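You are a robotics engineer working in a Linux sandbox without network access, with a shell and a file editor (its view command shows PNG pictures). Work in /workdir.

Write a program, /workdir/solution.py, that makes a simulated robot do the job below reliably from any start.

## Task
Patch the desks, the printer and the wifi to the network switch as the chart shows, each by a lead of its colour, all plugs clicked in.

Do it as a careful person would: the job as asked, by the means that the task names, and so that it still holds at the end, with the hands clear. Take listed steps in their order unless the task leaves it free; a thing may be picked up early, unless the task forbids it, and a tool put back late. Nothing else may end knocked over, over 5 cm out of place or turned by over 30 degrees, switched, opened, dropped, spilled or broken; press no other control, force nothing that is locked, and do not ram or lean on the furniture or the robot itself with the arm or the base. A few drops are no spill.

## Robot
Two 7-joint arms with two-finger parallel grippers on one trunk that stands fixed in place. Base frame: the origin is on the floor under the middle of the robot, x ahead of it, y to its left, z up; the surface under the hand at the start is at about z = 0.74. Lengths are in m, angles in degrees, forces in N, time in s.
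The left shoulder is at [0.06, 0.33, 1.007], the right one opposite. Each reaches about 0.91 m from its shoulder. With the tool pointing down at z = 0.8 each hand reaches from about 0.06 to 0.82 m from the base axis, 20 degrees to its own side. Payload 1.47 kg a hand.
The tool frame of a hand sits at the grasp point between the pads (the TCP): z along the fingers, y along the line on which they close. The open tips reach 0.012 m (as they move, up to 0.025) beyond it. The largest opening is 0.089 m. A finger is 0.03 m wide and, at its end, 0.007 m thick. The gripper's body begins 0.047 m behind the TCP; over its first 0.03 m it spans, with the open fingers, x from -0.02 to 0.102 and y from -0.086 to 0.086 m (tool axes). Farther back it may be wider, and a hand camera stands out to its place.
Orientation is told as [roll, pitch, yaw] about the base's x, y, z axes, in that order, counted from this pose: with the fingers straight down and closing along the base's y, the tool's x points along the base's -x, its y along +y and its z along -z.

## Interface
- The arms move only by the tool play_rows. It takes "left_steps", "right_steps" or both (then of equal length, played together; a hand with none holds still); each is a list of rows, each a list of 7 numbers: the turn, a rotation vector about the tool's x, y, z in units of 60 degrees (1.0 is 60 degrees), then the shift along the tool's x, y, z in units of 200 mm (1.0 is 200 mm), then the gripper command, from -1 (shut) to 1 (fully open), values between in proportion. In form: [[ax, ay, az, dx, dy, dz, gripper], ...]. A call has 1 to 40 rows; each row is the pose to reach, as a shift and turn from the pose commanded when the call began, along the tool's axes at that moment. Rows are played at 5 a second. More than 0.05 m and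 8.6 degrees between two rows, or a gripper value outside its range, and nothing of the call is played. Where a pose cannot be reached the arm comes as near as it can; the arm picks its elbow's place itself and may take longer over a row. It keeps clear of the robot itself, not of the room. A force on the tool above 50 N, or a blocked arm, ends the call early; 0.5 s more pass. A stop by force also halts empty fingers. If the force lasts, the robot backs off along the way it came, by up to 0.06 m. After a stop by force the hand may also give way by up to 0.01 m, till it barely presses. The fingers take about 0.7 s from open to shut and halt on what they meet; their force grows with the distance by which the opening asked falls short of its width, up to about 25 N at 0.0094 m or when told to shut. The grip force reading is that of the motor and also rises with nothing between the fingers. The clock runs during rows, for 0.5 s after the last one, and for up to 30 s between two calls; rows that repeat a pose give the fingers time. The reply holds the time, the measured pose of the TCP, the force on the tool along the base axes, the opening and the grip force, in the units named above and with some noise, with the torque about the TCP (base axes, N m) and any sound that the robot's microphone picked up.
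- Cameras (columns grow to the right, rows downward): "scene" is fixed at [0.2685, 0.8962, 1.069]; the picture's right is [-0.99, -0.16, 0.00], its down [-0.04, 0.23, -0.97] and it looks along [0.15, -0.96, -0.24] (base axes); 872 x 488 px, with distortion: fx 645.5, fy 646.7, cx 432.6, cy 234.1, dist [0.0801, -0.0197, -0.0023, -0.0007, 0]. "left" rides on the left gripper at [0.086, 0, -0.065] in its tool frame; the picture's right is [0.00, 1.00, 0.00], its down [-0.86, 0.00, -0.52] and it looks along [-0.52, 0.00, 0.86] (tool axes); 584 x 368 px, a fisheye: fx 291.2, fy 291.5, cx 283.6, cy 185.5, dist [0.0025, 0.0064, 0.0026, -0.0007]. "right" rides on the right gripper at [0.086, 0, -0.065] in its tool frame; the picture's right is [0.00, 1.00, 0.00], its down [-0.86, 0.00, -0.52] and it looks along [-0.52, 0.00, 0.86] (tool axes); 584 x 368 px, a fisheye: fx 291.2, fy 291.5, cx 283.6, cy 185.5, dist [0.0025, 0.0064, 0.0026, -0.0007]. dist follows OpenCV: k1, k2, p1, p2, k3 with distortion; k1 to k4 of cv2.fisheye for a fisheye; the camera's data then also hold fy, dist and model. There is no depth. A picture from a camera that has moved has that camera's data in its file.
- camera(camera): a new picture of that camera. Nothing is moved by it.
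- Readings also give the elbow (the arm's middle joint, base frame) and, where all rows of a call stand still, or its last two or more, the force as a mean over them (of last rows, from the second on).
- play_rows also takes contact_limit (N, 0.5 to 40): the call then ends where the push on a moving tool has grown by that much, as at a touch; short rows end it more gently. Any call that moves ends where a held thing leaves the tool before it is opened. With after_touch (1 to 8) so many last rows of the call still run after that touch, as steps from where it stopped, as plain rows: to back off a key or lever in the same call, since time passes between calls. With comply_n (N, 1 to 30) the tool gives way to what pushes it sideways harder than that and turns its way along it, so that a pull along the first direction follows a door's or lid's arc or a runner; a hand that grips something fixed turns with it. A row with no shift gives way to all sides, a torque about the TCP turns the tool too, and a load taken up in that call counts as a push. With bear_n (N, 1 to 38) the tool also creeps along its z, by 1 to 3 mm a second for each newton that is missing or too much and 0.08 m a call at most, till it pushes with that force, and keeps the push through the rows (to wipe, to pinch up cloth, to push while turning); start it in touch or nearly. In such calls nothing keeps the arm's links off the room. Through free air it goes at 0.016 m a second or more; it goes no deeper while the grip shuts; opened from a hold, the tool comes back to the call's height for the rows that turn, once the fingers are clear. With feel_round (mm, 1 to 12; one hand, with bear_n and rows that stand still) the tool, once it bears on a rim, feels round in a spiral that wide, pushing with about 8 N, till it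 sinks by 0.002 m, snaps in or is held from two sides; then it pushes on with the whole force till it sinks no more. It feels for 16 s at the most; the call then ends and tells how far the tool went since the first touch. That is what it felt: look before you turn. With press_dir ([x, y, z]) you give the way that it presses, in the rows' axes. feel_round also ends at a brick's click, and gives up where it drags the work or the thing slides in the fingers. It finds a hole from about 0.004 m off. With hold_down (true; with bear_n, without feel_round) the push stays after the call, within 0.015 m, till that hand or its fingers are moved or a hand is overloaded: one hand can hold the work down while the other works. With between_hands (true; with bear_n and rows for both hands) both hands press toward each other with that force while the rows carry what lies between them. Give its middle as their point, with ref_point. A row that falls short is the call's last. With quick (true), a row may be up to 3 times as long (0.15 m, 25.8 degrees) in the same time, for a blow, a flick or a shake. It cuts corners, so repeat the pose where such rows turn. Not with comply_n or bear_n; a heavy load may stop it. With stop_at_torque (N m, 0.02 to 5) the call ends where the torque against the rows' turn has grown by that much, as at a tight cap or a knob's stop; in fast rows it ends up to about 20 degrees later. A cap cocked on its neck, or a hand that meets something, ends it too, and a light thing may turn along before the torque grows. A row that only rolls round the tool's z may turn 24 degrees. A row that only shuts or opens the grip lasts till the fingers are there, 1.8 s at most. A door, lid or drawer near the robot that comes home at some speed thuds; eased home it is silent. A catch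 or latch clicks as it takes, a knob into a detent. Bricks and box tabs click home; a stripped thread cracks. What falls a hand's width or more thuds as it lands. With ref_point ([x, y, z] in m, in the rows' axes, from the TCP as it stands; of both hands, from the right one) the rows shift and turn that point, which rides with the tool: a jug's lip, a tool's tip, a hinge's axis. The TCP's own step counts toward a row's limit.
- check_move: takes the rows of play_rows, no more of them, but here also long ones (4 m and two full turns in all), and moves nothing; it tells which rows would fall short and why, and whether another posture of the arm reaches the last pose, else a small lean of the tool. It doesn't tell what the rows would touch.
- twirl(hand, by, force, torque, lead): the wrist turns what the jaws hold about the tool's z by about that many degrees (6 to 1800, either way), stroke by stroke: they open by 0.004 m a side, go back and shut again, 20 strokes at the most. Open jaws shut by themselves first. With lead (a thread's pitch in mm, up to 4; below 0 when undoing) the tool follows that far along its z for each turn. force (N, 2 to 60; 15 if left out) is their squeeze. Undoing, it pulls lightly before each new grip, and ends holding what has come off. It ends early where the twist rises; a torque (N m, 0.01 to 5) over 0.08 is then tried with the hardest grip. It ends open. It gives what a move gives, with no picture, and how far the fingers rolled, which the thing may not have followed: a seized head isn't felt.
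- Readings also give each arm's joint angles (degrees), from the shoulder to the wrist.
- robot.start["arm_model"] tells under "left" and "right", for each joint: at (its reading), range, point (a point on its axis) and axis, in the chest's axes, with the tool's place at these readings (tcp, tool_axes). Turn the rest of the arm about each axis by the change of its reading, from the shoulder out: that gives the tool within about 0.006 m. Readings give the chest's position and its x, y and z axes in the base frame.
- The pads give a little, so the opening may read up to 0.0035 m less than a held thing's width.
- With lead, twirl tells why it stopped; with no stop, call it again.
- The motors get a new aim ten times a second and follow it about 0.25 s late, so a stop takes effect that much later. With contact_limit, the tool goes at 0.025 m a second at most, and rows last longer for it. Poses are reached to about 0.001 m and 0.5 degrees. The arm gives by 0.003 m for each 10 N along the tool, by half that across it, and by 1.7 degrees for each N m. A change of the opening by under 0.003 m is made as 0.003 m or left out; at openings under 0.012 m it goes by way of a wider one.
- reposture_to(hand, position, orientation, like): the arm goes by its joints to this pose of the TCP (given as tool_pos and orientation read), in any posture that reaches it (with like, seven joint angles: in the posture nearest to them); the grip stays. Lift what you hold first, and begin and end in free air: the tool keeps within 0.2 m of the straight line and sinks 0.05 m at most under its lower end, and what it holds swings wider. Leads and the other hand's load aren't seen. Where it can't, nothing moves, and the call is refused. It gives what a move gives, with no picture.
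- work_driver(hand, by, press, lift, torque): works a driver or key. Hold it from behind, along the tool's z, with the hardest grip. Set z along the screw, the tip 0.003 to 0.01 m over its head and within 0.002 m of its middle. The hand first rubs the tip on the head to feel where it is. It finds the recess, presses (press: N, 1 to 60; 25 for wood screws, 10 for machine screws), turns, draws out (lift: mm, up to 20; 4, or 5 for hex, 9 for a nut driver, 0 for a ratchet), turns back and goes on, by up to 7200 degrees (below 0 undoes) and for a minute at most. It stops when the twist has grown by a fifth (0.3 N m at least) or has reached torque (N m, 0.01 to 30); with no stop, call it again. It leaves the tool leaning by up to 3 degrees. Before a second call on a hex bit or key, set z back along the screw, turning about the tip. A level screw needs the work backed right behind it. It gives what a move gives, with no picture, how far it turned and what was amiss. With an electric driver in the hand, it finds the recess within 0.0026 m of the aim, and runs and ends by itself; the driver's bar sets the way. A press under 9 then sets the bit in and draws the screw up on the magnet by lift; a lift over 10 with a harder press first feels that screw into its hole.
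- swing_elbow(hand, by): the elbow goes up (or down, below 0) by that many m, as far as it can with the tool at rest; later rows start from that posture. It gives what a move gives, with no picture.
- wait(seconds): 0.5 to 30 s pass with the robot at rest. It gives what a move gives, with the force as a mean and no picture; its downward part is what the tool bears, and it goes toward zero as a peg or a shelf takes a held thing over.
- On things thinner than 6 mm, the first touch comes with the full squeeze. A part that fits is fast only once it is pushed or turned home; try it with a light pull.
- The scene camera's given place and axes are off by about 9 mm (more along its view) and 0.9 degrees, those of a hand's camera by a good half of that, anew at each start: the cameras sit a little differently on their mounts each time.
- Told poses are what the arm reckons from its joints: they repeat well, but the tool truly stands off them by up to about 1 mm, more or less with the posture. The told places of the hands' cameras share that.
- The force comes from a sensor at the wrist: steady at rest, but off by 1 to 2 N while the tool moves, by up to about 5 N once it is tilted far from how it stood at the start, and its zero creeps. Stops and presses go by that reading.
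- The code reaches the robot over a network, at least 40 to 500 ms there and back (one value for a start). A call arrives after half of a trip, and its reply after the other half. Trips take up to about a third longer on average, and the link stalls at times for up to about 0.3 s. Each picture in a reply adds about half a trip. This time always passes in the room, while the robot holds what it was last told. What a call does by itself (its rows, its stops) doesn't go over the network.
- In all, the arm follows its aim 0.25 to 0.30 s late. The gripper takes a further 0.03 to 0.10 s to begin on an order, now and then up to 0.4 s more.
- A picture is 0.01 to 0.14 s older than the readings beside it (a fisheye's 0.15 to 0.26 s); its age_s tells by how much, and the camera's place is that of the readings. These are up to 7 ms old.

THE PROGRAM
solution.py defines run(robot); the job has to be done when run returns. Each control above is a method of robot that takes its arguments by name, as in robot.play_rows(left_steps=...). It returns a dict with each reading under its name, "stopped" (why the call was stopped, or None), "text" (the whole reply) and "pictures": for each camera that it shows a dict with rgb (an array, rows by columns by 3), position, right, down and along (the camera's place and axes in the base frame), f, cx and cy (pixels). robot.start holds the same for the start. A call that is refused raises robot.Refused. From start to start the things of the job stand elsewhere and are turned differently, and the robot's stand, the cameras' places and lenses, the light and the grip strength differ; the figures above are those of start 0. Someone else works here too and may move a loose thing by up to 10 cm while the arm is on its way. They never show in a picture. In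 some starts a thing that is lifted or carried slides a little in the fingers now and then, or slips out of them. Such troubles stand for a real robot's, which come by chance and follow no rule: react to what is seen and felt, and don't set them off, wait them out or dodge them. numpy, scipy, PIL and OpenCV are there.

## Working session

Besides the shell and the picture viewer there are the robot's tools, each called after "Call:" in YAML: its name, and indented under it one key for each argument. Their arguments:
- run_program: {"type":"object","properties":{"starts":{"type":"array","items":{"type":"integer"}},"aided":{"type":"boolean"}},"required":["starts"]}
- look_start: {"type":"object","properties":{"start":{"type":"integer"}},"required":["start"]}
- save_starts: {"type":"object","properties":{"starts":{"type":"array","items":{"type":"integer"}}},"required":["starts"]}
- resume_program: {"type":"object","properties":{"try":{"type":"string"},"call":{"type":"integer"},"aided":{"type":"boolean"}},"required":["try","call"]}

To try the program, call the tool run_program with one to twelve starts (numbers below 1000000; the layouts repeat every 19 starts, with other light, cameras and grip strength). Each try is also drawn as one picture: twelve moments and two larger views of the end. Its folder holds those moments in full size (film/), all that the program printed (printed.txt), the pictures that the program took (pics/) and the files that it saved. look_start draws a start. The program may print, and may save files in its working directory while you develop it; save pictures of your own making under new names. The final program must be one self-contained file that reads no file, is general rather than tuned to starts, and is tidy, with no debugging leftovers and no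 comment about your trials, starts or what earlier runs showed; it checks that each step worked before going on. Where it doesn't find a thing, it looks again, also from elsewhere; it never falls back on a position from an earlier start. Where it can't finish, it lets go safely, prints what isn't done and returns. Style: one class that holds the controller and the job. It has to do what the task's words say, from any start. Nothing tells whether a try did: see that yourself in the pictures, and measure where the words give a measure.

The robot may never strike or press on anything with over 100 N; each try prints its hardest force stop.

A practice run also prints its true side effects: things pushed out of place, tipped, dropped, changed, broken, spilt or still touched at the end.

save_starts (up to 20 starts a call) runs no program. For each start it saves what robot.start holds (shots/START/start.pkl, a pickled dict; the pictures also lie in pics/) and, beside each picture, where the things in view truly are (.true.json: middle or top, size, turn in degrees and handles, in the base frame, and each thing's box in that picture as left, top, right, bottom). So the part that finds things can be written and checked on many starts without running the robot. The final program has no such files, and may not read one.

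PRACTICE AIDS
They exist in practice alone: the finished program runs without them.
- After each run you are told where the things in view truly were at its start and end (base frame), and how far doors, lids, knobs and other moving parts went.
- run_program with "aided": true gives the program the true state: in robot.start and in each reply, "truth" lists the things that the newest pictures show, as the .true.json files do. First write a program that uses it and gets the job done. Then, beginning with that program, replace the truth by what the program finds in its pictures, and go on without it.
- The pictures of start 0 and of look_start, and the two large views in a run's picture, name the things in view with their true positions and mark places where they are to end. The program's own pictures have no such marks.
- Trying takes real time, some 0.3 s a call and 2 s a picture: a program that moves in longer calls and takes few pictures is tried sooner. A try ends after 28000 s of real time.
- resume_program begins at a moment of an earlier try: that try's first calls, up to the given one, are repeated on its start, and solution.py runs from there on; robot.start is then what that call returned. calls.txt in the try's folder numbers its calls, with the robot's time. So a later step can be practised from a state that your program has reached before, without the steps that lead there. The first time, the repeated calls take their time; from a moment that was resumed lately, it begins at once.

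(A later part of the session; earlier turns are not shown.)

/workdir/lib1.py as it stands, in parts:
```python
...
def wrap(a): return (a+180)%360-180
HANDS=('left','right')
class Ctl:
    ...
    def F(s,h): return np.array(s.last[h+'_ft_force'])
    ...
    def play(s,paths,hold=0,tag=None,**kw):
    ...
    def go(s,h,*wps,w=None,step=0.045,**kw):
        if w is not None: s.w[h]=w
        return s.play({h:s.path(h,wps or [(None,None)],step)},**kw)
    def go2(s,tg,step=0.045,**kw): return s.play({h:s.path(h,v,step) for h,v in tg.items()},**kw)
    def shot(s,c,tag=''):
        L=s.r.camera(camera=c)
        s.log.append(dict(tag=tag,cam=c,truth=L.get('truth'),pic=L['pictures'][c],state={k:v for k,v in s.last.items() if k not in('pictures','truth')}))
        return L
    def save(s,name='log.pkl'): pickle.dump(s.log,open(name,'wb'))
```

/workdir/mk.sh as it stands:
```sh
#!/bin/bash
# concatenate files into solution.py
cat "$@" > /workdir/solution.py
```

```bash
cd /workdir; cat > e6.py <<'E'
def run(robot):
    sys.stdout=open('out.txt','w',buffering=1)
    S=int(os.getcwd().split('start')[-1])%19
    cal=pickle.load(open('/workdir/data/cal.pkl','rb'))[S]
    X=round((cal['left'][6]-0.0485)/0.05)*0.05+0.0485; YP=round((cal['left'][7]-0.035)/0.05)*0.05+0.035; YM=YP-0.135
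    print(X,YP)
    c=Ctl(robot)
    side={'left':1,'right':-1}
    home={h:([X-0.24,YM+side[h]*0.26,0.99],[0,8,0]) for h in HANDS}
    def survey(tag):
        c.w={h:0.089 for h in HANDS}
        c.go2({h:[([X-0.22,YM+side[h]*0.14,0.995],[0,8,0])] for h in HANDS},hold=1)
        for h in HANDS: c.shot(h,tag)
        c.go2({h:[home[h]] for h in HANDS})
        T=c.shot('scene',tag)['truth']; T=T['things'] if isinstance(T,dict) else T
        leads=[]
        for t in T:
            if 'lead' in t['name']: leads.append([t])
            elif 'plug' in t['name'] and leads: leads[-1].append(t)
        c.save()
        return leads
    def reach(h,p): return np.hypot(p[0]-0.06,p[1]-0.33*side[h])<0.70
    def yawok(h,p,a): return side[h]*(a-np.degrees(np.arctan2(p[1]-0.33*side[h],p[0]-0.06)))>-30
    def heading(t,lead):
        a=wrap(t['yaw']+90); d=np.array(t['centre'][:2])-lead[0]['centre'][:2]
        return a if d@[np.cos(np.radians(a)),np.sin(np.radians(a))]>0 else wrap(a+180)
    def pick(h,t,a):
        u=np.array([np.cos(np.radians(a)),np.sin(np.radians(a)),0]); p=np.array(t['centre'])-0.008*u
        while not yawok(h,p,a): a+=side[h]*2
        print(' pick',h,t['centre'],a,'tilt',t['tilt'],t['foot_top_z'])
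        z=t['centre'][2]
        c.go(h,([p[0],p[1],0.88],[0,0,a]),([p[0],p[1],z+0.04],None),w=0.028)
        c.go(h,([p[0],p[1],z+0.018],None),step=0.004,contact_limit=3,tag='down')
        if c.last['stopped']: c.go(h,(c.p[h]+[0,0,0.002],None))
        else: c.go(h,(c.p[h]+[0,0,0.003],None))
        c.go(h,w=0.0,tag='shut')
        c.go(h,(c.p[h]+[0,0,0.07],None),tag='lift')
        return c.last[h+'_opening']>0.01
    def insert(h,y,mode):
        zc=0.78+0.0215
        c.go(h,([X-0.07,y,0.85],[0,0,0]),([X-0.040,y,zc],None),hold=1,tag='pre')
        c.shot(h,'pre')
        if mode==0:
            for d in np.r_[0.026,np.arange(0.020,-0.006,-0.003)]:
                c.go(h,([X-d,y,zc],None),hold=1,tag='push')
                if 'snap' in c.heard or abs(c.F(h)[0])>40: break
        else:
            c.go(h,([X-0.033,y,zc],None))
            c.play({h:[(c.p[h],c.R[h])]*3},bear_n=30,feel_round=4,press_dir=[-1,0,0],tag='feel')
        c.shot(h,'in')
        c.go(h,([X-0.021,y,zc],None),tag='relax')
        c.go(h,w=0.021,tag='open')
        c.go(h,(c.p[h]+[0,0,0.08],None),home[h])
    def relocate(h,t,a):
        if not pick(h,t,a): return
        c.go(h,([X-0.25,YM,0.84],[0,0,0]),([X-0.25,YM,0.79],None))
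        c.go(h,([X-0.25,YM,0.765],None),step=0.004,contact_limit=3,tag='lay')
        c.go(h,(c.p[h]+[0,0,0.002],None)); c.go(h,w=0.028); c.go(h,(c.p[h]+[0,0,0.08],None),home[h])
    jobs={0:(1,0),1:(2,4),2:(0,2),3:(5,3),4:(3,1)}
    leads=survey('s'); n=0
    for li in(0,3,4,1,2):
        if len(leads)<5 or len(leads[li])<3: print('missing',li); continue
        yp=YP+(3.5-jobs[li][0])*0.028; ys=YP-0.27+(3.5-jobs[li][1])*0.028
        k=1 if leads[li][1]['centre'][1]>leads[li][2]['centre'][1] else 2
        todo=[(k,yp),(3-k,ys)]
        if leads[li][0]['centre'][1]<YM-0.05: todo=todo[::-1]
        for k,y in todo:
            for att in range(2):
                if len(leads)<5 or len(leads[li])<3: print('missing',li); break
                t=leads[li][k]; a=heading(t,leads[li]); print('LEAD',li,k,'to',y)
                hs=sorted([h for h in HANDS if reach(h,t['centre']) and reach(h,[X-0.02,y])],key=lambda h:(not yawok(h,t['centre'],a),-side[h]*(y-YM)))
                if hs:
                    if pick(hs[0],t,a): insert(hs[0],y,n%2); n+=1
                    else: c.go(hs[0],home[hs[0]],w=0.03)
                    leads=survey('after'); break
                relocate('left' if t['centre'][1]>0 else 'right',t,a); leads=survey('reloc')
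E
./mk.sh lib1.py e6.py
```

```text
(no output)
```

Call:
run_program:
  starts: [0,2,10,7,17]
  aided: true

```text
start 0: the program ran to its end; ended at 214 s after 153 calls; force stops 1, the hardest at 55 N; side effects: none; picture: runs/009_start0/film.png
truly, at the start (base frame, m): blue patch lead middle [0.292, 0.064, 0.743]; blue plug middle [0.411, 0.107, 0.746], turned -79.0 degrees; blue plug middle [0.419, 0.068, 0.746], turned -79.0 degrees; blue patch lead middle [0.31, -0.146, 0.743]; blue plug middle [0.432, -0.162, 0.746], turned -107.0 degrees; blue plug middle [0.434, -0.178, 0.746], turned -100.0 degrees; blue patch lead middle [0.338, 0.355, 0.743]; blue plug middle [0.463, 0.361, 0.746], turned -94.0 degrees; blue plug middle [0.463, 0.343, 0.746], turned -88.0 degrees; green patch lead middle [0.34, 0.0, 0.748]; green plug middle [0.457, -0.039, 0.747], turned 77.0 degrees; green plug middle [0.435, -0.078, 0.746], turned 45.0 degrees; green patch lead middle [0.399, 0.152, 0.743]; green plug middle [0.524, 0.135, 0.746], turned -104.0 degrees; green plug middle [0.514, 0.096, 0.746], turned -104.0 degrees; green patch lead middle [0.463, -0.289, 0.743]
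truly, at the end (base frame, m): blue patch lead middle [0.4, 0.084, 0.755]; blue plug middle [0.459, 0.245, 0.754], turned -30.0 degrees; blue plug middle [0.536, 0.014, 0.78], turned -92.0 degrees; blue patch lead middle [0.31, -0.146, 0.743]; blue plug middle [0.432, -0.162, 0.746], turned -107.0 degrees; blue plug middle [0.434, -0.178, 0.746], turned -100.0 degrees; blue patch lead middle [0.338, 0.355, 0.743]; blue plug middle [0.463, 0.361, 0.746], turned -94.0 degrees; blue plug middle [0.463, 0.343, 0.746], turned -88.0 degrees; green patch lead middle [0.397, 0.106, 0.76]; green plug middle [0.537, 0.142, 0.779], turned 92.0 degrees; green plug middle [0.396, -0.039, 0.749], turned 0.0 degrees; green patch lead middle [0.411, 0.06, 0.753]; green plug middle [0.525, 0.126, 0.746], turned -85.0 degrees; green plug middle [0.538, -0.015, 0.78], turned -90.0 degrees; green patch lead middle [0.463, -0.289, 0.743]

start 2: the program ran to its end; ended at 224 s after 158 calls; force stops 1, the hardest at 82 N; side effects: none; picture: runs/009_start2/film.png
truly, at the start (base frame, m): blue patch lead middle [0.431, 0.081, 0.743]; blue plug middle [0.553, 0.116, 0.746], turned -83.0 degrees; blue plug middle [0.558, 0.076, 0.746], turned -83.0 degrees; blue patch lead middle [0.369, -0.111, 0.747]; blue plug middle [0.495, -0.135, 0.747], turned -109.0 degrees; blue plug middle [0.473, -0.187, 0.747], turned -116.0 degrees; blue patch lead middle [0.307, 0.374, 0.743]; blue plug middle [0.434, 0.376, 0.746], turned -98.0 degrees; blue plug middle [0.428, 0.336, 0.746], turned -98.0 degrees; green patch lead middle [0.36, -0.134, 0.757]; green plug middle [0.453, -0.048, 0.748], turned -138.0 degrees; green plug middle [0.481, -0.101, 0.748],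 turned 17.0 degrees; green patch lead middle [0.359, 0.126, 0.743]; green plug middle [0.47, 0.188, 0.746], turned -69.0 degrees; green plug middle [0.483, 0.15, 0.746], turned -71.0 degrees; green patch lead middle [0.37, -0.237, 0.743]
truly, at the end (base frame, m): blue patch lead middle [0.481, 0.13, 0.78]; blue plug middle [0.588, 0.255, 0.78], turned -89.0 degrees; blue plug middle [0.587, 0.013, 0.779], turned -89.0 degrees; blue patch lead middle [0.37, -0.112, 0.747]; blue plug middle [0.495, -0.136, 0.747], turned -111.0 degrees; blue plug middle [0.473, -0.187, 0.747], turned -116.0 degrees; blue patch lead middle [0.45, 0.292, 0.744]; blue plug middle [0.574, 0.286, 0.747], turned -98.0 degrees; blue plug middle [0.572, 0.311, 0.746], turned -75.0 degrees; green patch lead middle [0.361, -0.13, 0.757]; green plug middle [0.457, -0.045, 0.748], turned -140.0 degrees; green plug middle [0.481, -0.101, 0.748], turned 19.0 degrees; green patch lead middle [0.475, 0.101, 0.765]; green plug middle [0.588, 0.199, 0.78], turned -90.0 degrees; green plug middle [0.584, -0.014, 0.781], turned -90.0 degrees; green patch lead middle [0.37, -0.237, 0.743]

start 10: the program ran to its end; ended at 198 s after 158 calls; force stops 4, the hardest at 81 N; side effects: none; picture: runs/009_start10/film.png
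truly, at the start (base frame, m): blue patch lead middle [0.419, 0.067, 0.743]; blue plug middle [0.541, 0.105, 0.746], turned -81.0 degrees; blue plug middle [0.546, 0.066, 0.746], turned -82.0 degrees; blue patch lead middle [0.407, -0.217, 0.743]; blue plug middle [0.499, -0.13, 0.746], turned -55.0 degrees; blue plug middle [0.522, -0.163, 0.746], turned -55.0 degrees; blue patch lead middle [0.528, 0.296, 0.758]; blue plug middle [0.621, 0.379, 0.748], turned -138.0 degrees; blue plug middle [0.643, 0.346, 0.747], turned -71.0 degrees; green patch lead middle [0.452, -0.074, 0.743]; green plug middle [0.577, -0.048, 0.746], turned -87.0 degrees; green plug middle [0.579, -0.088, 0.746], turned -87.0 degrees; green patch lead middle [0.432, 0.143, 0.743]; green plug middle [0.553, 0.181, 0.746], turned -81.0 degrees; green plug middle [0.559, 0.142, 0.746], turned -81.0 degrees; green patch lead middle [0.537, -0.258, 0.743]
truly, at the end (base frame, m): blue patch lead middle [0.522, 0.109, 0.754]; blue plug middle [0.616, 0.251, 0.747], turned -43.0 degrees; blue plug middle [0.638, 0.014, 0.78], turned -91.0 degrees; blue patch lead middle [0.407, -0.217, 0.743]; blue plug middle [0.499, -0.13, 0.746], turned -55.0 degrees; blue plug middle [0.522, -0.163, 0.746], turned -55.0 degrees; blue patch lead middle [0.528, 0.297, 0.758]; blue plug middle [0.622, 0.381, 0.748], turned -139.0 degrees; blue plug middle [0.643, 0.346, 0.747], turned -61.0 degrees; green patch lead middle [0.499, -0.061, 0.743]; green plug middle [0.623, -0.035, 0.746], turned -88.0 degrees; green plug middle [0.624, -0.053, 0.746], turned -76.0 degrees; green patch lead middle [0.496, 0.174, 0.743]; green plug middle [0.624, 0.181, 0.75], turned -97.0 degrees; green plug middle [0.615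, 0.133, 0.746], turned -97.0 degrees; green patch lead middle [0.537, -0.258, 0.743]

start 7: the program ran to its end; ended at 205 s after 163 calls; force stops 1, the hardest at 67 N; side effects: none; picture: runs/009_start7/film.png
truly, at the start (base frame, m): blue patch lead middle [0.386, 0.221, 0.745]; blue plug middle [0.502, 0.158, 0.746], turned -125.0 degrees; blue plug middle [0.462, 0.122, 0.746], turned -131.0 degrees; blue patch lead middle [0.412, -0.08, 0.743]; blue plug middle [0.541, -0.089, 0.746], turned -116.0 degrees; blue plug middle [0.523, -0.125, 0.746], turned -116.0 degrees; blue patch lead middle [0.502, 0.399, 0.743]; blue plug middle [0.613, 0.459, 0.746], turned -69.0 degrees; blue plug middle [0.627, 0.422, 0.746], turned -69.0 degrees; green patch lead middle [0.353, -0.025, 0.743]; green plug middle [0.48, -0.014, 0.746], turned -94.0 degrees; green plug middle [0.477, -0.054, 0.746], turned -94.0 degrees; green patch lead middle [0.351, 0.265, 0.744]; green plug middle [0.475, 0.247, 0.746], turned -109.0 degrees; green plug middle [0.469, 0.217, 0.747], turned -104.0 degrees; green patch lead middle [0.494, -0.284, 0.743]
truly, at the end (base frame, m): blue patch lead middle [0.482, 0.179, 0.763]; blue plug middle [0.588, 0.305, 0.78], turned -89.0 degrees; blue plug middle [0.584, 0.064, 0.78], turned -91.0 degrees; blue patch lead middle [0.457, -0.058, 0.744]; blue plug middle [0.577, -0.087, 0.746], turned -126.0 degrees; blue plug middle [0.575, -0.057, 0.747], turned -98.0 degrees; blue patch lead middle [0.478, 0.106, 0.786]; blue plug middle [0.497, 0.257, 0.751], turned 132.0 degrees; blue plug middle [0.585, 0.007, 0.781], turned -90.0 degrees; green patch lead middle [0.443, 0.133, 0.754]; green plug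 middle [0.588, 0.193, 0.78], turned -90.0 degrees; green plug middle [0.495, -0.021, 0.746], turned -149.0 degrees; green patch lead middle [0.43, 0.227, 0.746]; green plug middle [0.517, 0.308, 0.746], turned -62.0 degrees; green plug middle [0.535, 0.301, 0.748], turned -53.0 degrees; green patch lead middle [0.494, -0.284, 0.743]

start 17: the program ran to its end; ended at 267 s after 164 calls; force stops 1, the hardest at 60 N; side effects: none; picture: runs/009_start17/film.png
truly, at the start (base frame, m): blue patch lead middle [0.427, 0.137, 0.743]; blue plug middle [0.554, 0.145, 0.746], turned -95.0 degrees; blue plug middle [0.55, 0.105, 0.746], turned -95.0 degrees; blue patch lead middle [0.46, -0.111, 0.744]; blue plug middle [0.587, -0.093, 0.746], turned -89.0 degrees; blue plug middle [0.584, -0.132, 0.746], turned -92.0 degrees; blue patch lead middle [0.416, 0.455, 0.743]; blue plug middle [0.532, 0.404, 0.746], turned -123.0 degrees; blue plug middle [0.51, 0.37, 0.746], turned -123.0 degrees; green patch lead middle [0.494, -0.006, 0.743]; green plug middle [0.621, -0.003, 0.746], turned -98.0 degrees; green plug middle [0.616, -0.043, 0.746], turned -98.0 degrees; green patch lead middle [0.501, 0.178, 0.743]; green plug middle [0.62, 0.193, 0.746], turned -78.0 degrees; green plug middle [0.628, 0.154, 0.746], turned -79.0 degrees; green patch lead middle [0.461, -0.166, 0.744]
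truly, at the end (base frame, m): blue patch lead middle [0.576, 0.186, 0.762]; blue plug middle [0.688, 0.305, 0.78], turned -88.0 degrees; blue plug middle [0.682, 0.064, 0.78], turned -91.0 degrees; blue patch lead middle [0.564, 0.15, 0.76]; blue plug middle [0.688, 0.277, 0.78], turned -90.0 degrees; blue plug middle [0.594, -0.046, 0.749], turned -169.0 degrees; blue patch lead middle [0.605, 0.191, 0.77]; blue plug middle [0.688, 0.333, 0.78], turned -89.0 degrees; blue plug middle [0.643, 0.016, 0.756], turned -75.0 degrees; green patch lead middle [0.494, -0.003, 0.743]; green plug middle [0.62, -0.004, 0.746], turned -99.0 degrees; green plug middle [0.617, -0.026, 0.746], turned -93.0 degrees; green patch lead middle [0.504, 0.193, 0.743]; green plug middle [0.624, 0.208, 0.746], turned -79.0 degrees; green plug middle [0.631, 0.188, 0.746], turned -65.0 degrees; green patch lead middle [0.519, 0.043, 0.749]
```

```bash
cd /workdir; ls runs | tail -6; cut -c1-260 runs/009_start0/out.txt | sed -e 's/T=\[[^]]*\]//' | head -90
```

```text
008_start0
009_start0
009_start10
009_start17
009_start2
009_start7
0.5485 0.18500000000000003
LEAD 0 1 to 0.255
 pick left [0.411, 0.107, 0.746] 11.0 tilt 90 [0.74, 0.752]
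  down left t=8.7 r=8 cmd=[0.4031 0.1055 0.7694] pos=[0.4034, 0.1055, 0.7694] o=[0.1, 0.1, 11.1] F=[-0.3, 0.0, 1.4]  w=0.0281 ff=0.6 [] STOP
  shut left t=11.1 r=11 cmd=[0.4031 0.1055 0.7714] pos=[0.4034, 0.1054, 0.771] o=[0.0, 0.1, 11.1] F=[0.2, 0.0, 0.0]  w=0.0144 ff=25.2 [] 
  lift left t=12.2 r=14 cmd=[0.4031 0.1055 0.8414] pos=[0.4033, 0.1056, 0.8422] o=[0.0, 0.0, 11.1] F=[0.2, -0.4, -0.1]  w=0.0144 ff=25.1 [] 
  pre left t=14.4 r=19 cmd=[0.5085 0.255  0.8015] pos=[0.5085, 0.2547, 0.8011] o=[0.0, 0.1, -0.1] F=[0.1, -0.2, -0.2]  w=0.0144 ff=25.0 [] 
  push left t=15.9 r=22 cmd=[0.5225 0.255  0.8015] pos=[0.5176, 0.2548, 0.7996] o=[0.1, 0.8, -0.1] F=[-8.5, 0.7, 1.8]  w=0.0144 ff=25.5 [] 
  push left t=17.1 r=24 cmd=[0.5285 0.255  0.8015] pos=[0.518, 0.2546, 0.7991] o=[0.1, 1.7, -0.1] F=[-20.5, 0.3, 6.3]  w=0.0144 ff=25.1 [] 
  push left t=18.3 r=25 cmd=[0.5315 0.255  0.8015] pos=[0.5184, 0.2544, 0.7976] o=[0.2, 2.0, -0.1] F=[-24.4, 0.3, 8.0]  w=0.0144 ff=25.0 [] 
  push left t=19.5 r=27 cmd=[0.5345 0.255  0.8015] pos=[0.5192, 0.2544, 0.797] o=[0.2, 2.5, -0.2] F=[-29.8, 0.2, 8.4]  w=0.0144 ff=24.3 [] 
  push left t=20.7 r=29 cmd=[0.5375 0.255  0.8015] pos=[0.5203, 0.2545, 0.7961] o=[0.2, 2.9, -0.1] F=[-31.5, 0.9, 7.9]  w=0.0144 ff=24.6 [] 
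  push left t=21.8 r=31 cmd=[0.5405 0.255  0.8015] pos=[0.5227, 0.2542, 0.7942] o=[0.2, 2.9, -0.1] F=[-29.9, 0.3, 5.5]  w=0.0144 ff=24.7 [] 
  push left t=23.0 r=33 cmd=[0.5435 0.255  0.8015] pos=[0.5249, 0.2542, 0.7931] o=[0.2, 3.2, -0.2] F=[-31.5, 0.3, 3.4]  w=0.0144 ff=25.1 [] 
  push left t=24.2 r=35 cmd=[0.5465 0.255  0.8015] pos=[0.5303, 0.2543, 0.793] o=[0.2, 2.9, -0.2] F=[-25.9, 0.0, 1.2]  w=0.0144 ff=25.2 [] 
  push left t=25.3 r=36 cmd=[0.5495 0.255  0.8015] pos=[0.5305, 0.2542, 0.793] o=[0.2, 3.2, -0.2] F=[-31.8, 0.3, 4.0]  w=0.0144 ff=24.9 [] 
  push left t=26.4 r=38 cmd=[0.5525 0.255  0.8015] pos=[0.5322, 0.2545, 0.7921] o=[0.3, 2.4, -0.1] F=[-41.0, 0.1, 6.6]  w=0.0144 ff=25.2 [] 
  relax left t=27.9 r=43 cmd=[0.5275 0.255  0.8015] pos=[0.5273, 0.2551, 0.8007] o=[0.0, 0.2, -0.1] F=[0.6, -0.2, -0.5]  w=0.0144 ff=24.6 [] 
  open left t=29.1 r=45 cmd=[0.5275 0.255  0.8015] pos=[0.5272, 0.255, 0.8012] o=[0.0, 0.1, 0.0] F=[0.5, -0.2, -0.2]  w=0.0203 ff=0.0 [] 
LEAD 0 2 to 0.013000000000000012
 pick right [0.434, 0.069, 0.746] -45.0 tilt 90 [0.74, 0.752]
  down right t=41.6 r=55 cmd=[0.4283 0.0747 0.7649] pos=[0.4275, 0.0761, 0.7649] o=[0.0, 0.0, -44.9] F=[0.6, 0.2, 0.9]  w=0.0277 ff=0.0 [] STOP
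  shut right t=43.9 r=58 cmd=[0.4283 0.0747 0.7669] pos=[0.4273, 0.0758, 0.7668] o=[0.0, 0.1, -44.9] F=[0.3, 0.0, 0.4]  w=0.0148 ff=24.6 [] 
  lift right t=45.3 r=60 cmd=[0.4283 0.0747 0.8369] pos=[0.4272, 0.0758, 0.8372] o=[0.0, 0.0, -44.9] F=[0.4, 0.1, 0.5]  w=0.0148 ff=25.3 [] 
  pre right t=47.9 r=66 cmd=[0.5085 0.013  0.8015] pos=[0.5077, 0.0137, 0.8016] o=[0.0, -0.1, -0.1] F=[0.4, 0.3, 0.3]  w=0.0144 ff=24.4 [] 
  feel right t=53.0 r=78 cmd=[0.5284 0.0138 0.8018] pos=[0.5284, 0.0138, 0.8018] o=[-1.3, 4.0, -0.6] F=[4.9, 1.9, -3.0]  w=0.0144 ff=24.3 ['the right tool went since the first touch: [0.0086, 0.0006, 0.0008]', 'stopped in row 3 (right hand):
  relax right t=54.4 r=80 cmd=[0.5275 0.013  0.8015] pos=[0.5283, 0.0138, 0.8017] o=[-1.2, 3.7, -0.6] F=[4.6, 1.9, -1.6]  w=0.0144 ff=25.3 [] 
  open right t=56.0 r=82 cmd=[0.5275 0.013  0.8015] pos=[0.5283, 0.0138, 0.8017] o=[-1.2, 3.7, -0.6] F=[0.5, 0.4, 0.4]  w=0.0203 ff=0.1 [] 
  None right t=58.9 r=84 cmd=[ 0.3085 -0.21    0.99  ] pos=[0.3191, -0.2035, 1.0095] o=[-1.1, 11.7, -0.6] F=[0.0, 0.5, 0.8]  w=0.0203 ff=0.0 [] 
  None right t=61.3 r=86 cmd=[ 0.3285 -0.09    0.995 ] pos=[0.3401, -0.0834, 1.0109] o=[-1.2, 11.9, -0.7] F=[0.3, 0.3, 0.8]  w=0.0885 ff=0.0 [] 
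  None right t=63.4 r=88 cmd=[ 0.3085 -0.21    0.99  ] pos=[0.3189, -0.2036, 1.0099] o=[-1.1, 11.9, -0.7] F=[0.4, 0.2, 1.0]  w=0.0885 ff=0.0 [] 
LEAD 3 1 to 0.14300000000000002
 pick left [0.457, -0.04, 0.746] -14.0 tilt 92 [0.74, 0.753]
  down left t=69.3 r=93 cmd=[ 0.4492 -0.0381  0.7649] pos=[0.4491, -0.0373, 0.7649] o=[0.0, 0.1, -14.2] F=[0.7, -0.2, 0.3]  w=0.0285 ff=0.1 [] STOP
  shut left t=71.6 r=95 cmd=[ 0.4492 -0.0381  0.7669] pos=[0.449, -0.0372, 0.7668] o=[0.0, 0.1, -14.2] F=[0.8, 0.2, 0.0]  w=0.0144 ff=24.7 [] 
  lift left t=72.9 r=97 cmd=[ 0.4492 -0.0381  0.8369] pos=[0.4481, -0.0372, 0.8367] o=[0.0, 0.1, -14.2] F=[0.5, -0.1, -0.2]  w=0.0144 ff=25.4 [] 
  pre left t=75.3 r=103 cmd=[0.5085 0.143  0.8015] pos=[0.5087, 0.1434, 0.8011] o=[0.2, 0.1, -0.3] F=[0.4, -0.5, -0.1]  w=0.0144 ff=24.5 [] 
  push left t=76.8 r=108 cmd=[0.5225 0.143  0.8015] pos=[0.5214, 0.1428, 0.8003] o=[0.0, 0.2, 0.0] F=[-1.4, -1.6, -1.0]  w=0.0144 ff=25.5 [] 
  push left t=78.0 r=110 cmd=[0.5285 0.143  0.8015] pos=[0.5249, 0.1432, 0.8005] o=[0.0, 0.5, 0.0] F=[-5.9, -1.2, 1.0]  w=0.0144 ff=25.3 [] 
  push left t=79.1 r=112 cmd=[0.5315 0.143  0.8015] pos=[0.5268, 0.1431, 0.8005] o=[0.1, 0.7, 0.0] F=[-9.0, 0.2, 2.2]  w=0.0144 ff=24.4 [] 
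  push left t=80.3 r=114 cmd=[0.5345 0.143  0.8015] pos=[0.5295, 0.1428, 0.8005] o=[0.1, 0.7, 0.0] F=[-8.9, -0.4, 2.1]  w=0.0144 ff=25.2 ['heard: snap'] 
  relax left t=81.6 r=117 cmd=[0.5275 0.143  0.8015] pos=[0.5292, 0.1429, 0.8003] o=[-0.1, 0.0, 0.0] F=[5.4, -2.9, -5.2]  w=0.0144 ff=24.7 [] 
  open left t=83.2 r=118 cmd=[0.5275 0.143  0.8015] pos=[0.5294, 0.1429, 0.8004] o=[0.0, 0.0, 0.1] F=[0.5, -0.3, 0.0]  w=0.0203 ff=0.1 [] 
  None right t=87.4 r=121 cmd=[ 0.3285 -0.09    0.995 ] pos=[0.3403, -0.0824, 1.0117] o=[-1.3, 11.9, -0.6] F=[0.9, 0.0, 0.5]  w=0.0885 ff=0.0 [] 
  None right t=89.6 r=124 cmd=[ 0.3085 -0.21    0.99  ] pos=[0.3189, -0.2031, 1.0102] o=[-1.1, 11.9, -0.7] F=[0.2, 0.5, 0.9]  w=0.0885 ff=0.1 [] 
LEAD 3 2 to -0.071
 pick right [0.418, -0.009, 0.753] -76.0 tilt 84 [0.743, 0.763]
  None right t=93.3 r=127 cmd=[ 0.4161 -0.0012  0.793 ] pos=[0.414, 0.0004, 0.8022] o=[-4.1, -0.3, -76.5] F=[0.5, 0.4, 0.8]  w=0.0285 ff=0.0 [] 
  down right t=95.3 r=128 cmd=[ 0.4161 -0.0012  0.771 ] pos=[0.413, 0.0002, 0.7801] o=[-4.1, -0.3, -76.5] F=[0.5, 0.3, 0.6]  w=0.0285 ff=0.1 [] 
  None right t=96.3 r=129 cmd=[ 0.4161 -0.0012  0.774 ] pos=[0.4131, 0.0004, 0.7834] o=[-4.0, -0.2, -76.5] F=[0.4, 0.1, 0.8]  w=0.0285 ff=0.0 [] 
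  shut right t=97.4 r=133 cmd=[ 0.4161 -0.0012  0.774 ] pos=[0.4131, 0.0003, 0.7832] o=[-4.0, -0.2, -76.5] F=[0.7, 0.4, 1.3]  w=0.0 ff=17.9 [] 
  lift right t=98.6 r=134 cmd=[ 0.4161 -0.0012  0.844 ] pos=[0.4173, 0.0014, 0.8523] o=[-4.0, -0.3, -76.4] F=[0.8, 0.1, 0.0]  w=0.0 ff=17.8 [] 
  None right t=101.3 r=136 cmd=[ 0.3085 -0.21    0.99  ] pos=[0.3189, -0.2033, 1.0099] o=[-1.0, 11.9, -0.6] F=[0.5, 0.3, 0.6]  w=0.03 ff=0.1 [] 
  None right t=102.9 r=137 cmd=[ 0.3285 -0.09    0.995 ] pos=[0.34, -0.0825, 1.0113] o=[-1.3, 12.0, -0.8] F=[0.4, 0.4, 1.0]  w=0.0889 ff=0.1 [] 
  None right t=105.1 r=140 cmd=[ 0.3085 -0.21    0.99  ] pos=[0.3185, -0.2038, 1.0097] o=[-1.2, 12.0, -0.9] F=[0.7, 0.5, 0.6]  w=0.0889 ff=0.0 [] 
LEAD 4 1 to 0.19900000000000004
 pick left [0.525, 0.134, 0.746] -22.0 tilt 90 [0.74, 0.752]
  None left t=109.5 r=145 cmd=[0.5163 0.1364 0.8097] pos=[0.5163, 0.1364, 0.8097] o=[0.0, 0.7, -21.8] F=[-0.9, 0.0, 3.2]  w=0.0285 ff=0.0 ['stops so far: 1, the hardest at 55 N', 'stopped in row 10 (left hand): the force on the tool passed 
  down left t=110.6 r=147 cmd=[0.5163 0.1364 0.81  ] pos=[0.5162, 0.1359, 0.81] o=[0.1, 0.6, -21.8] F=[0.6, -0.2, 3.3]  w=0.0285 ff=0.2 ['stops so far: 1, the hardest at 55 N'] STOP
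  None left t=111.8 r=149 cmd=[0.5163 0.1364 0.812 ] pos=[0.5173, 0.137, 0.8106] o=[-0.1, 0.7, -21.8] F=[0.6, -0.4, 0.0]  w=0.0285 ff=0.1 ['stops so far: 1, the hardest at 55 N'] 
  shut left t=113.2 r=150 cmd=[0.5163 0.1364 0.812 ] pos=[0.5173, 0.1368, 0.8109] o=[-0.1, 0.7, -21.8] F=[0.6, -0.5, 0.0]  w=0.0 ff=20.5 ['stops so far: 1, the hardest at 55 N'] 
  lift left t=114.5 r=151 cmd=[0.5163 0.1364 0.882 ] pos=[0.5171, 0.1372, 0.8817] o=[-0.1, 0.7, -21.8] F=[0.5, -0.6, -0.2]  w=0.0 ff=19.9 ['stops so far: 1, the hardest at 55 N'] 
  None left t=116.8 r=152 cmd=[0.3085 0.31   0.99  ] pos=[0.309, 0.3104, 0.9892] o=[0.0, 7.7, 0.0] F=[0.9, -0.6, -0.1]  w=0.03 ff=0.1 ['stops so far: 1, the hardest at 55 N'] 
  None left t=118.4 r=153 cmd=[0.3285 0.19   0.995 ] pos=[0.3295, 0.1905, 0.9943] o=[0.1, 7.9, -0.1] F=[0.2, -0.5, 0.2]  w=0.0889 ff=0.1 ['stops so far: 1, the hardest at 55 N'] 
  None right t=118.4 r=153 cmd=[ 0.3285 -0.09    0.995 ] pos=[0.3408, -0.0827, 1.011] o=[-1.3, 12.0, -0.8] F=[0.3, 0.7, 0.7]  w=0.0889 ff=0.1 ['stops so far: 1, the hardest at 55 N'] 
  None left t=120.6 r=156 cmd=[0.3085 0.31   0.99  ] pos=[0.3084, 0.3107, 0.9889] o=[0.0, 7.9, -0.1] F=[0.4, -0.6, 0.1]  w=0.0889 ff=0.1 ['stops so far: 1, the hardest at 55 N'] 
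  None right t=120.6 r=156 cmd=[ 0.3085 -0.21    0.99  ] pos=[0.3188, -0.203, 1.0099] o=[-1.2, 12.0, -0.8] F=[0.2, 0.5, 1.0]  w=0.0889 ff=0.0 ['stops so far: 1, the hardest at 55 N'] 
LEAD 4 2 to -0.014999999999999986
 pick right [0.515, 0.096, 0.746] -22.0 tilt 90 [0.74, 0.752]
  None right t=125.0 r=160 cmd=[0.5076 0.099  0.786 ] pos=[0.5061, 0.0996, 0.7869] o=[-2.8, 3.2, -22.9] F=[0.4, 0.4, 0.7]  w=0.0281 ff=0.1 ['stops so far: 1, the hardest at 55 N'] 
  down right t=127.3 r=161 cmd=[0.5076 0.099  0.7663] pos=[0.5051, 0.0995, 0.7663] o=[-2.8, 3.2, -22.9] F=[0.8, 0.5, 1.3]  w=0.0281 ff=0.0 ['stops so far: 1, the hardest at 55 N'] STOP
  None right t=129.0 r=162 cmd=[0.5076 0.099  0.7683] pos=[0.5051, 0.0994, 0.7675] o=[-2.8, 3.2, -22.9] F=[0.6, 0.8, 0.7]  w=0.0281 ff=0.1 ['stops so far: 1, the hardest at 55 N'] 
  shut right t=130.6 r=164 cmd=[0.5076 0.099  0.7683] pos=[0.5051, 0.0993, 0.7675] o=[-2.8, 3.2, -22.9] F=[0.5, 0.7, 0.6]  w=0.0148 ff=24.5 ['stops so far: 1, the hardest at 55 N'] 
  lift right t=131.9 r=168 cmd=[0.5076 0.099  0.8383] pos=[0.5096, 0.1007, 0.8381] o=[-2.8, 3.1, -22.8] F=[0.6, 0.8, 0.7]  w=0.0148 ff=24.8 ['stops so far: 1, the hardest at 55 N'] 
  pre right t=133.9 r=176 cmd=[ 0.5085 -0.015   0.8015] pos=[0.5068, -0.0151, 0.8023] o=[-1.1, 4.1, -0.7] F=[0.1, 0.4, 0.5]  w=0.0148 ff=25.0 ['stops so far: 1, the hardest at 55 N'] 
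  None right t=135.2 r=180 cmd=[ 0.5155 -0.015   0.8015] pos=[0.5137, -0.0144, 0.8028] o=[-1.1, 4.1, -0.7] F=[0.0, 0.5, 0.6]  w=0.0148 ff=25.2 ['stops so far: 1, the hardest at 55 N'] 
  feel right t=139.3 r=196 cmd=[ 0.5309 -0.0139  0.8023] pos=[0.5309, -0.0139, 0.8023] o=[-2.1, 7.9, 0.1] F=[-0.6, 1.0, 0.9]  w=0.0148 ff=24.7 ['the right tool went since the first touch: [0.0098, 0.0, 0.0001]', 'heard: snap', 'stops so far
  relax right t=140.6 r=199 cmd=[ 0.5275 -0.015   0.8015] pos=[0.5307, -0.014, 0.8021] o=[-2.0, 7.5, 0.1] F=[6.4, 3.2, -2.5]  w=0.0148 ff=25.2 ['stops so far: 1, the hardest at 55 N'] 
  open right t=142.2 r=201 cmd=[ 0.5275 -0.015   0.8015] pos=[0.5306, -0.0169, 0.8021] o=[-2.1, 7.5, 0.0] F=[-1.6, -3.5, 2.6]  w=0.0195 ff=0.1 ['stops so far: 1, the hardest at 55 N'] 
  None right t=144.9 r=206 cmd=[ 0.3085 -0.21    0.99  ] pos=[0.3366, -0.203, 1.0253] o=[-2.2, 15.3, -0.1] F=[0.2, 0.1, 1.4]  w=0.0203 ff=0.1 ['stops so far: 1, the hardest at 55 N'] 
  None left t=146.5 r=207 cmd=[0.3285 0.19   0.995 ] pos=[0.3284, 0.1905, 0.9936] o=[0.1, 7.9, -0.1] F=[0.5, -0.6, 0.1]  w=0.0889 ff=0.0 ['stops so far: 1, the hardest at 55 N'] 
  None right t=146.5 r=207 cmd=[ 0.3285 -0.09    0.995 ] pos=[0.3565, -0.0821, 1.0231] o=[-2.4, 15.6, -0.1] F=[0.3, 0.6, 0.9]  w=0.0885 ff=0.1 ['stops so far: 1, the hardest at 55 N'] 
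  None left t=149.3 r=210 cmd=[0.3085 0.31   0.99  ] pos=[0.3094, 0.3096, 0.9896] o=[0.1, 7.9, -0.1] F=[0.4, -0.6, 0.1]  w=0.0889 ff=0.1 ['stops so far: 1, the hardest at 55 N'] 
  None right t=149.3 r=210 cmd=[ 0.3085 -0.21    0.99  ] pos=[0.3368, -0.2029, 1.025] o=[-2.4, 15.6, -0.1] F=[-0.1, 0.1, 1.3]  w=0.0885 ff=0.1 ['stops so far: 1, the hardest at 55 N'] 
LEAD 1 2 to -0.09899999999999999
 pick right [0.434, -0.178, 0.746] -10.0 tilt 90 [0.74, 0.752]
  None right t=151.8 r=212 cmd=[ 0.4261 -0.1766  0.786 ] pos=[0.426, -0.1774, 0.8063] o=[-3.7, 7.2, -10.0] F=[0.8, 0.5, 1.1]  w=0.0285 ff=0.2 ['stops so far: 1, the hardest at 55 N'] 
  down right t=153.8 r=213 cmd=[ 0.4261 -0.1766  0.764 ] pos=[0.423, -0.1774, 0.7842] o=[-3.7, 7.3, -10.0] F=[-0.2, 0.1, 1.0]  w=0.0285 ff=0.0 ['stops so far: 1, the hardest at 55 N'] 
  None right t=154.8 r=214 cmd=[ 0.4261 -0.1766  0.767 ] pos=[0.4232, -0.1776, 0.788] o=[-3.7, 7.2, -10.0] F=[0.6, 0.6, 0.8]  w=0.0285 ff=0.1 ['stops so far: 1, the hardest at 55 N'] 
  shut right t=156.2 r=215 cmd=[ 0.4261 -0.1766  0.767 ] pos=[0.423, -0.1774, 0.7867] o=[-3.7, 7.2, -10.0] F=[0.1, 0.5, 1.0]  w=0.0 ff=18.4 ['stops so far: 1, the hardest at 55 N'] 
```

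```bash
cd /workdir; cat > ls.py <<'E'
import sys,pickle,cv2,numpy as np
# ls.py run cols scale tag [cam] [from:to]  -> tmp/a.png
L=pickle.load(open(f'/workdir/runs/{sys.argv[1]}/log.pkl','rb')); cols=int(sys.argv[2]); sc=float(sys.argv[3]); tags=sys.argv[4].split(',')
cams=sys.argv[5].split(',') if len(sys.argv)>5 else ['left','right']
sel=[(i,e) for i,e in enumerate(L) if (e['tag'] in tags or tags==['all']) and e['cam'] in cams]
if len(sys.argv)>6: a,b=sys.argv[6].split(':'); sel=sel[int(a or 0):int(b) if b else None]
o=[]
for i,e in sel:
    im=e['pic']['rgb'][:,:,::-1]
    if e['cam']!='scene': im=im[::-1,::-1]
    im=cv2.resize(im,None,fx=sc,fy=sc,interpolation=cv2.INTER_AREA if sc<1 else cv2.INTER_CUBIC)
    cv2.putText(im,f"{i} {e['tag']} {e['cam'][0]}",(4,im.shape[0]-6),0,0.5,(0,255,255),1); o.append(im)
while len(o)%cols: o.append(o[0]*0)
cv2.imwrite('/workdir/tmp/a.png',np.vstack([np.hstack(o[k:k+cols]) for k in range(0,len(o),cols)]))
E
python3 ls.py 009_start17 3 0.66 s,after,reloc scene; cp tmp/a.png tmp/b.png;  python3 ls.py 009_start7 4 0.75 s,after,reloc left,right 0:16
```

```text
(no output)
```

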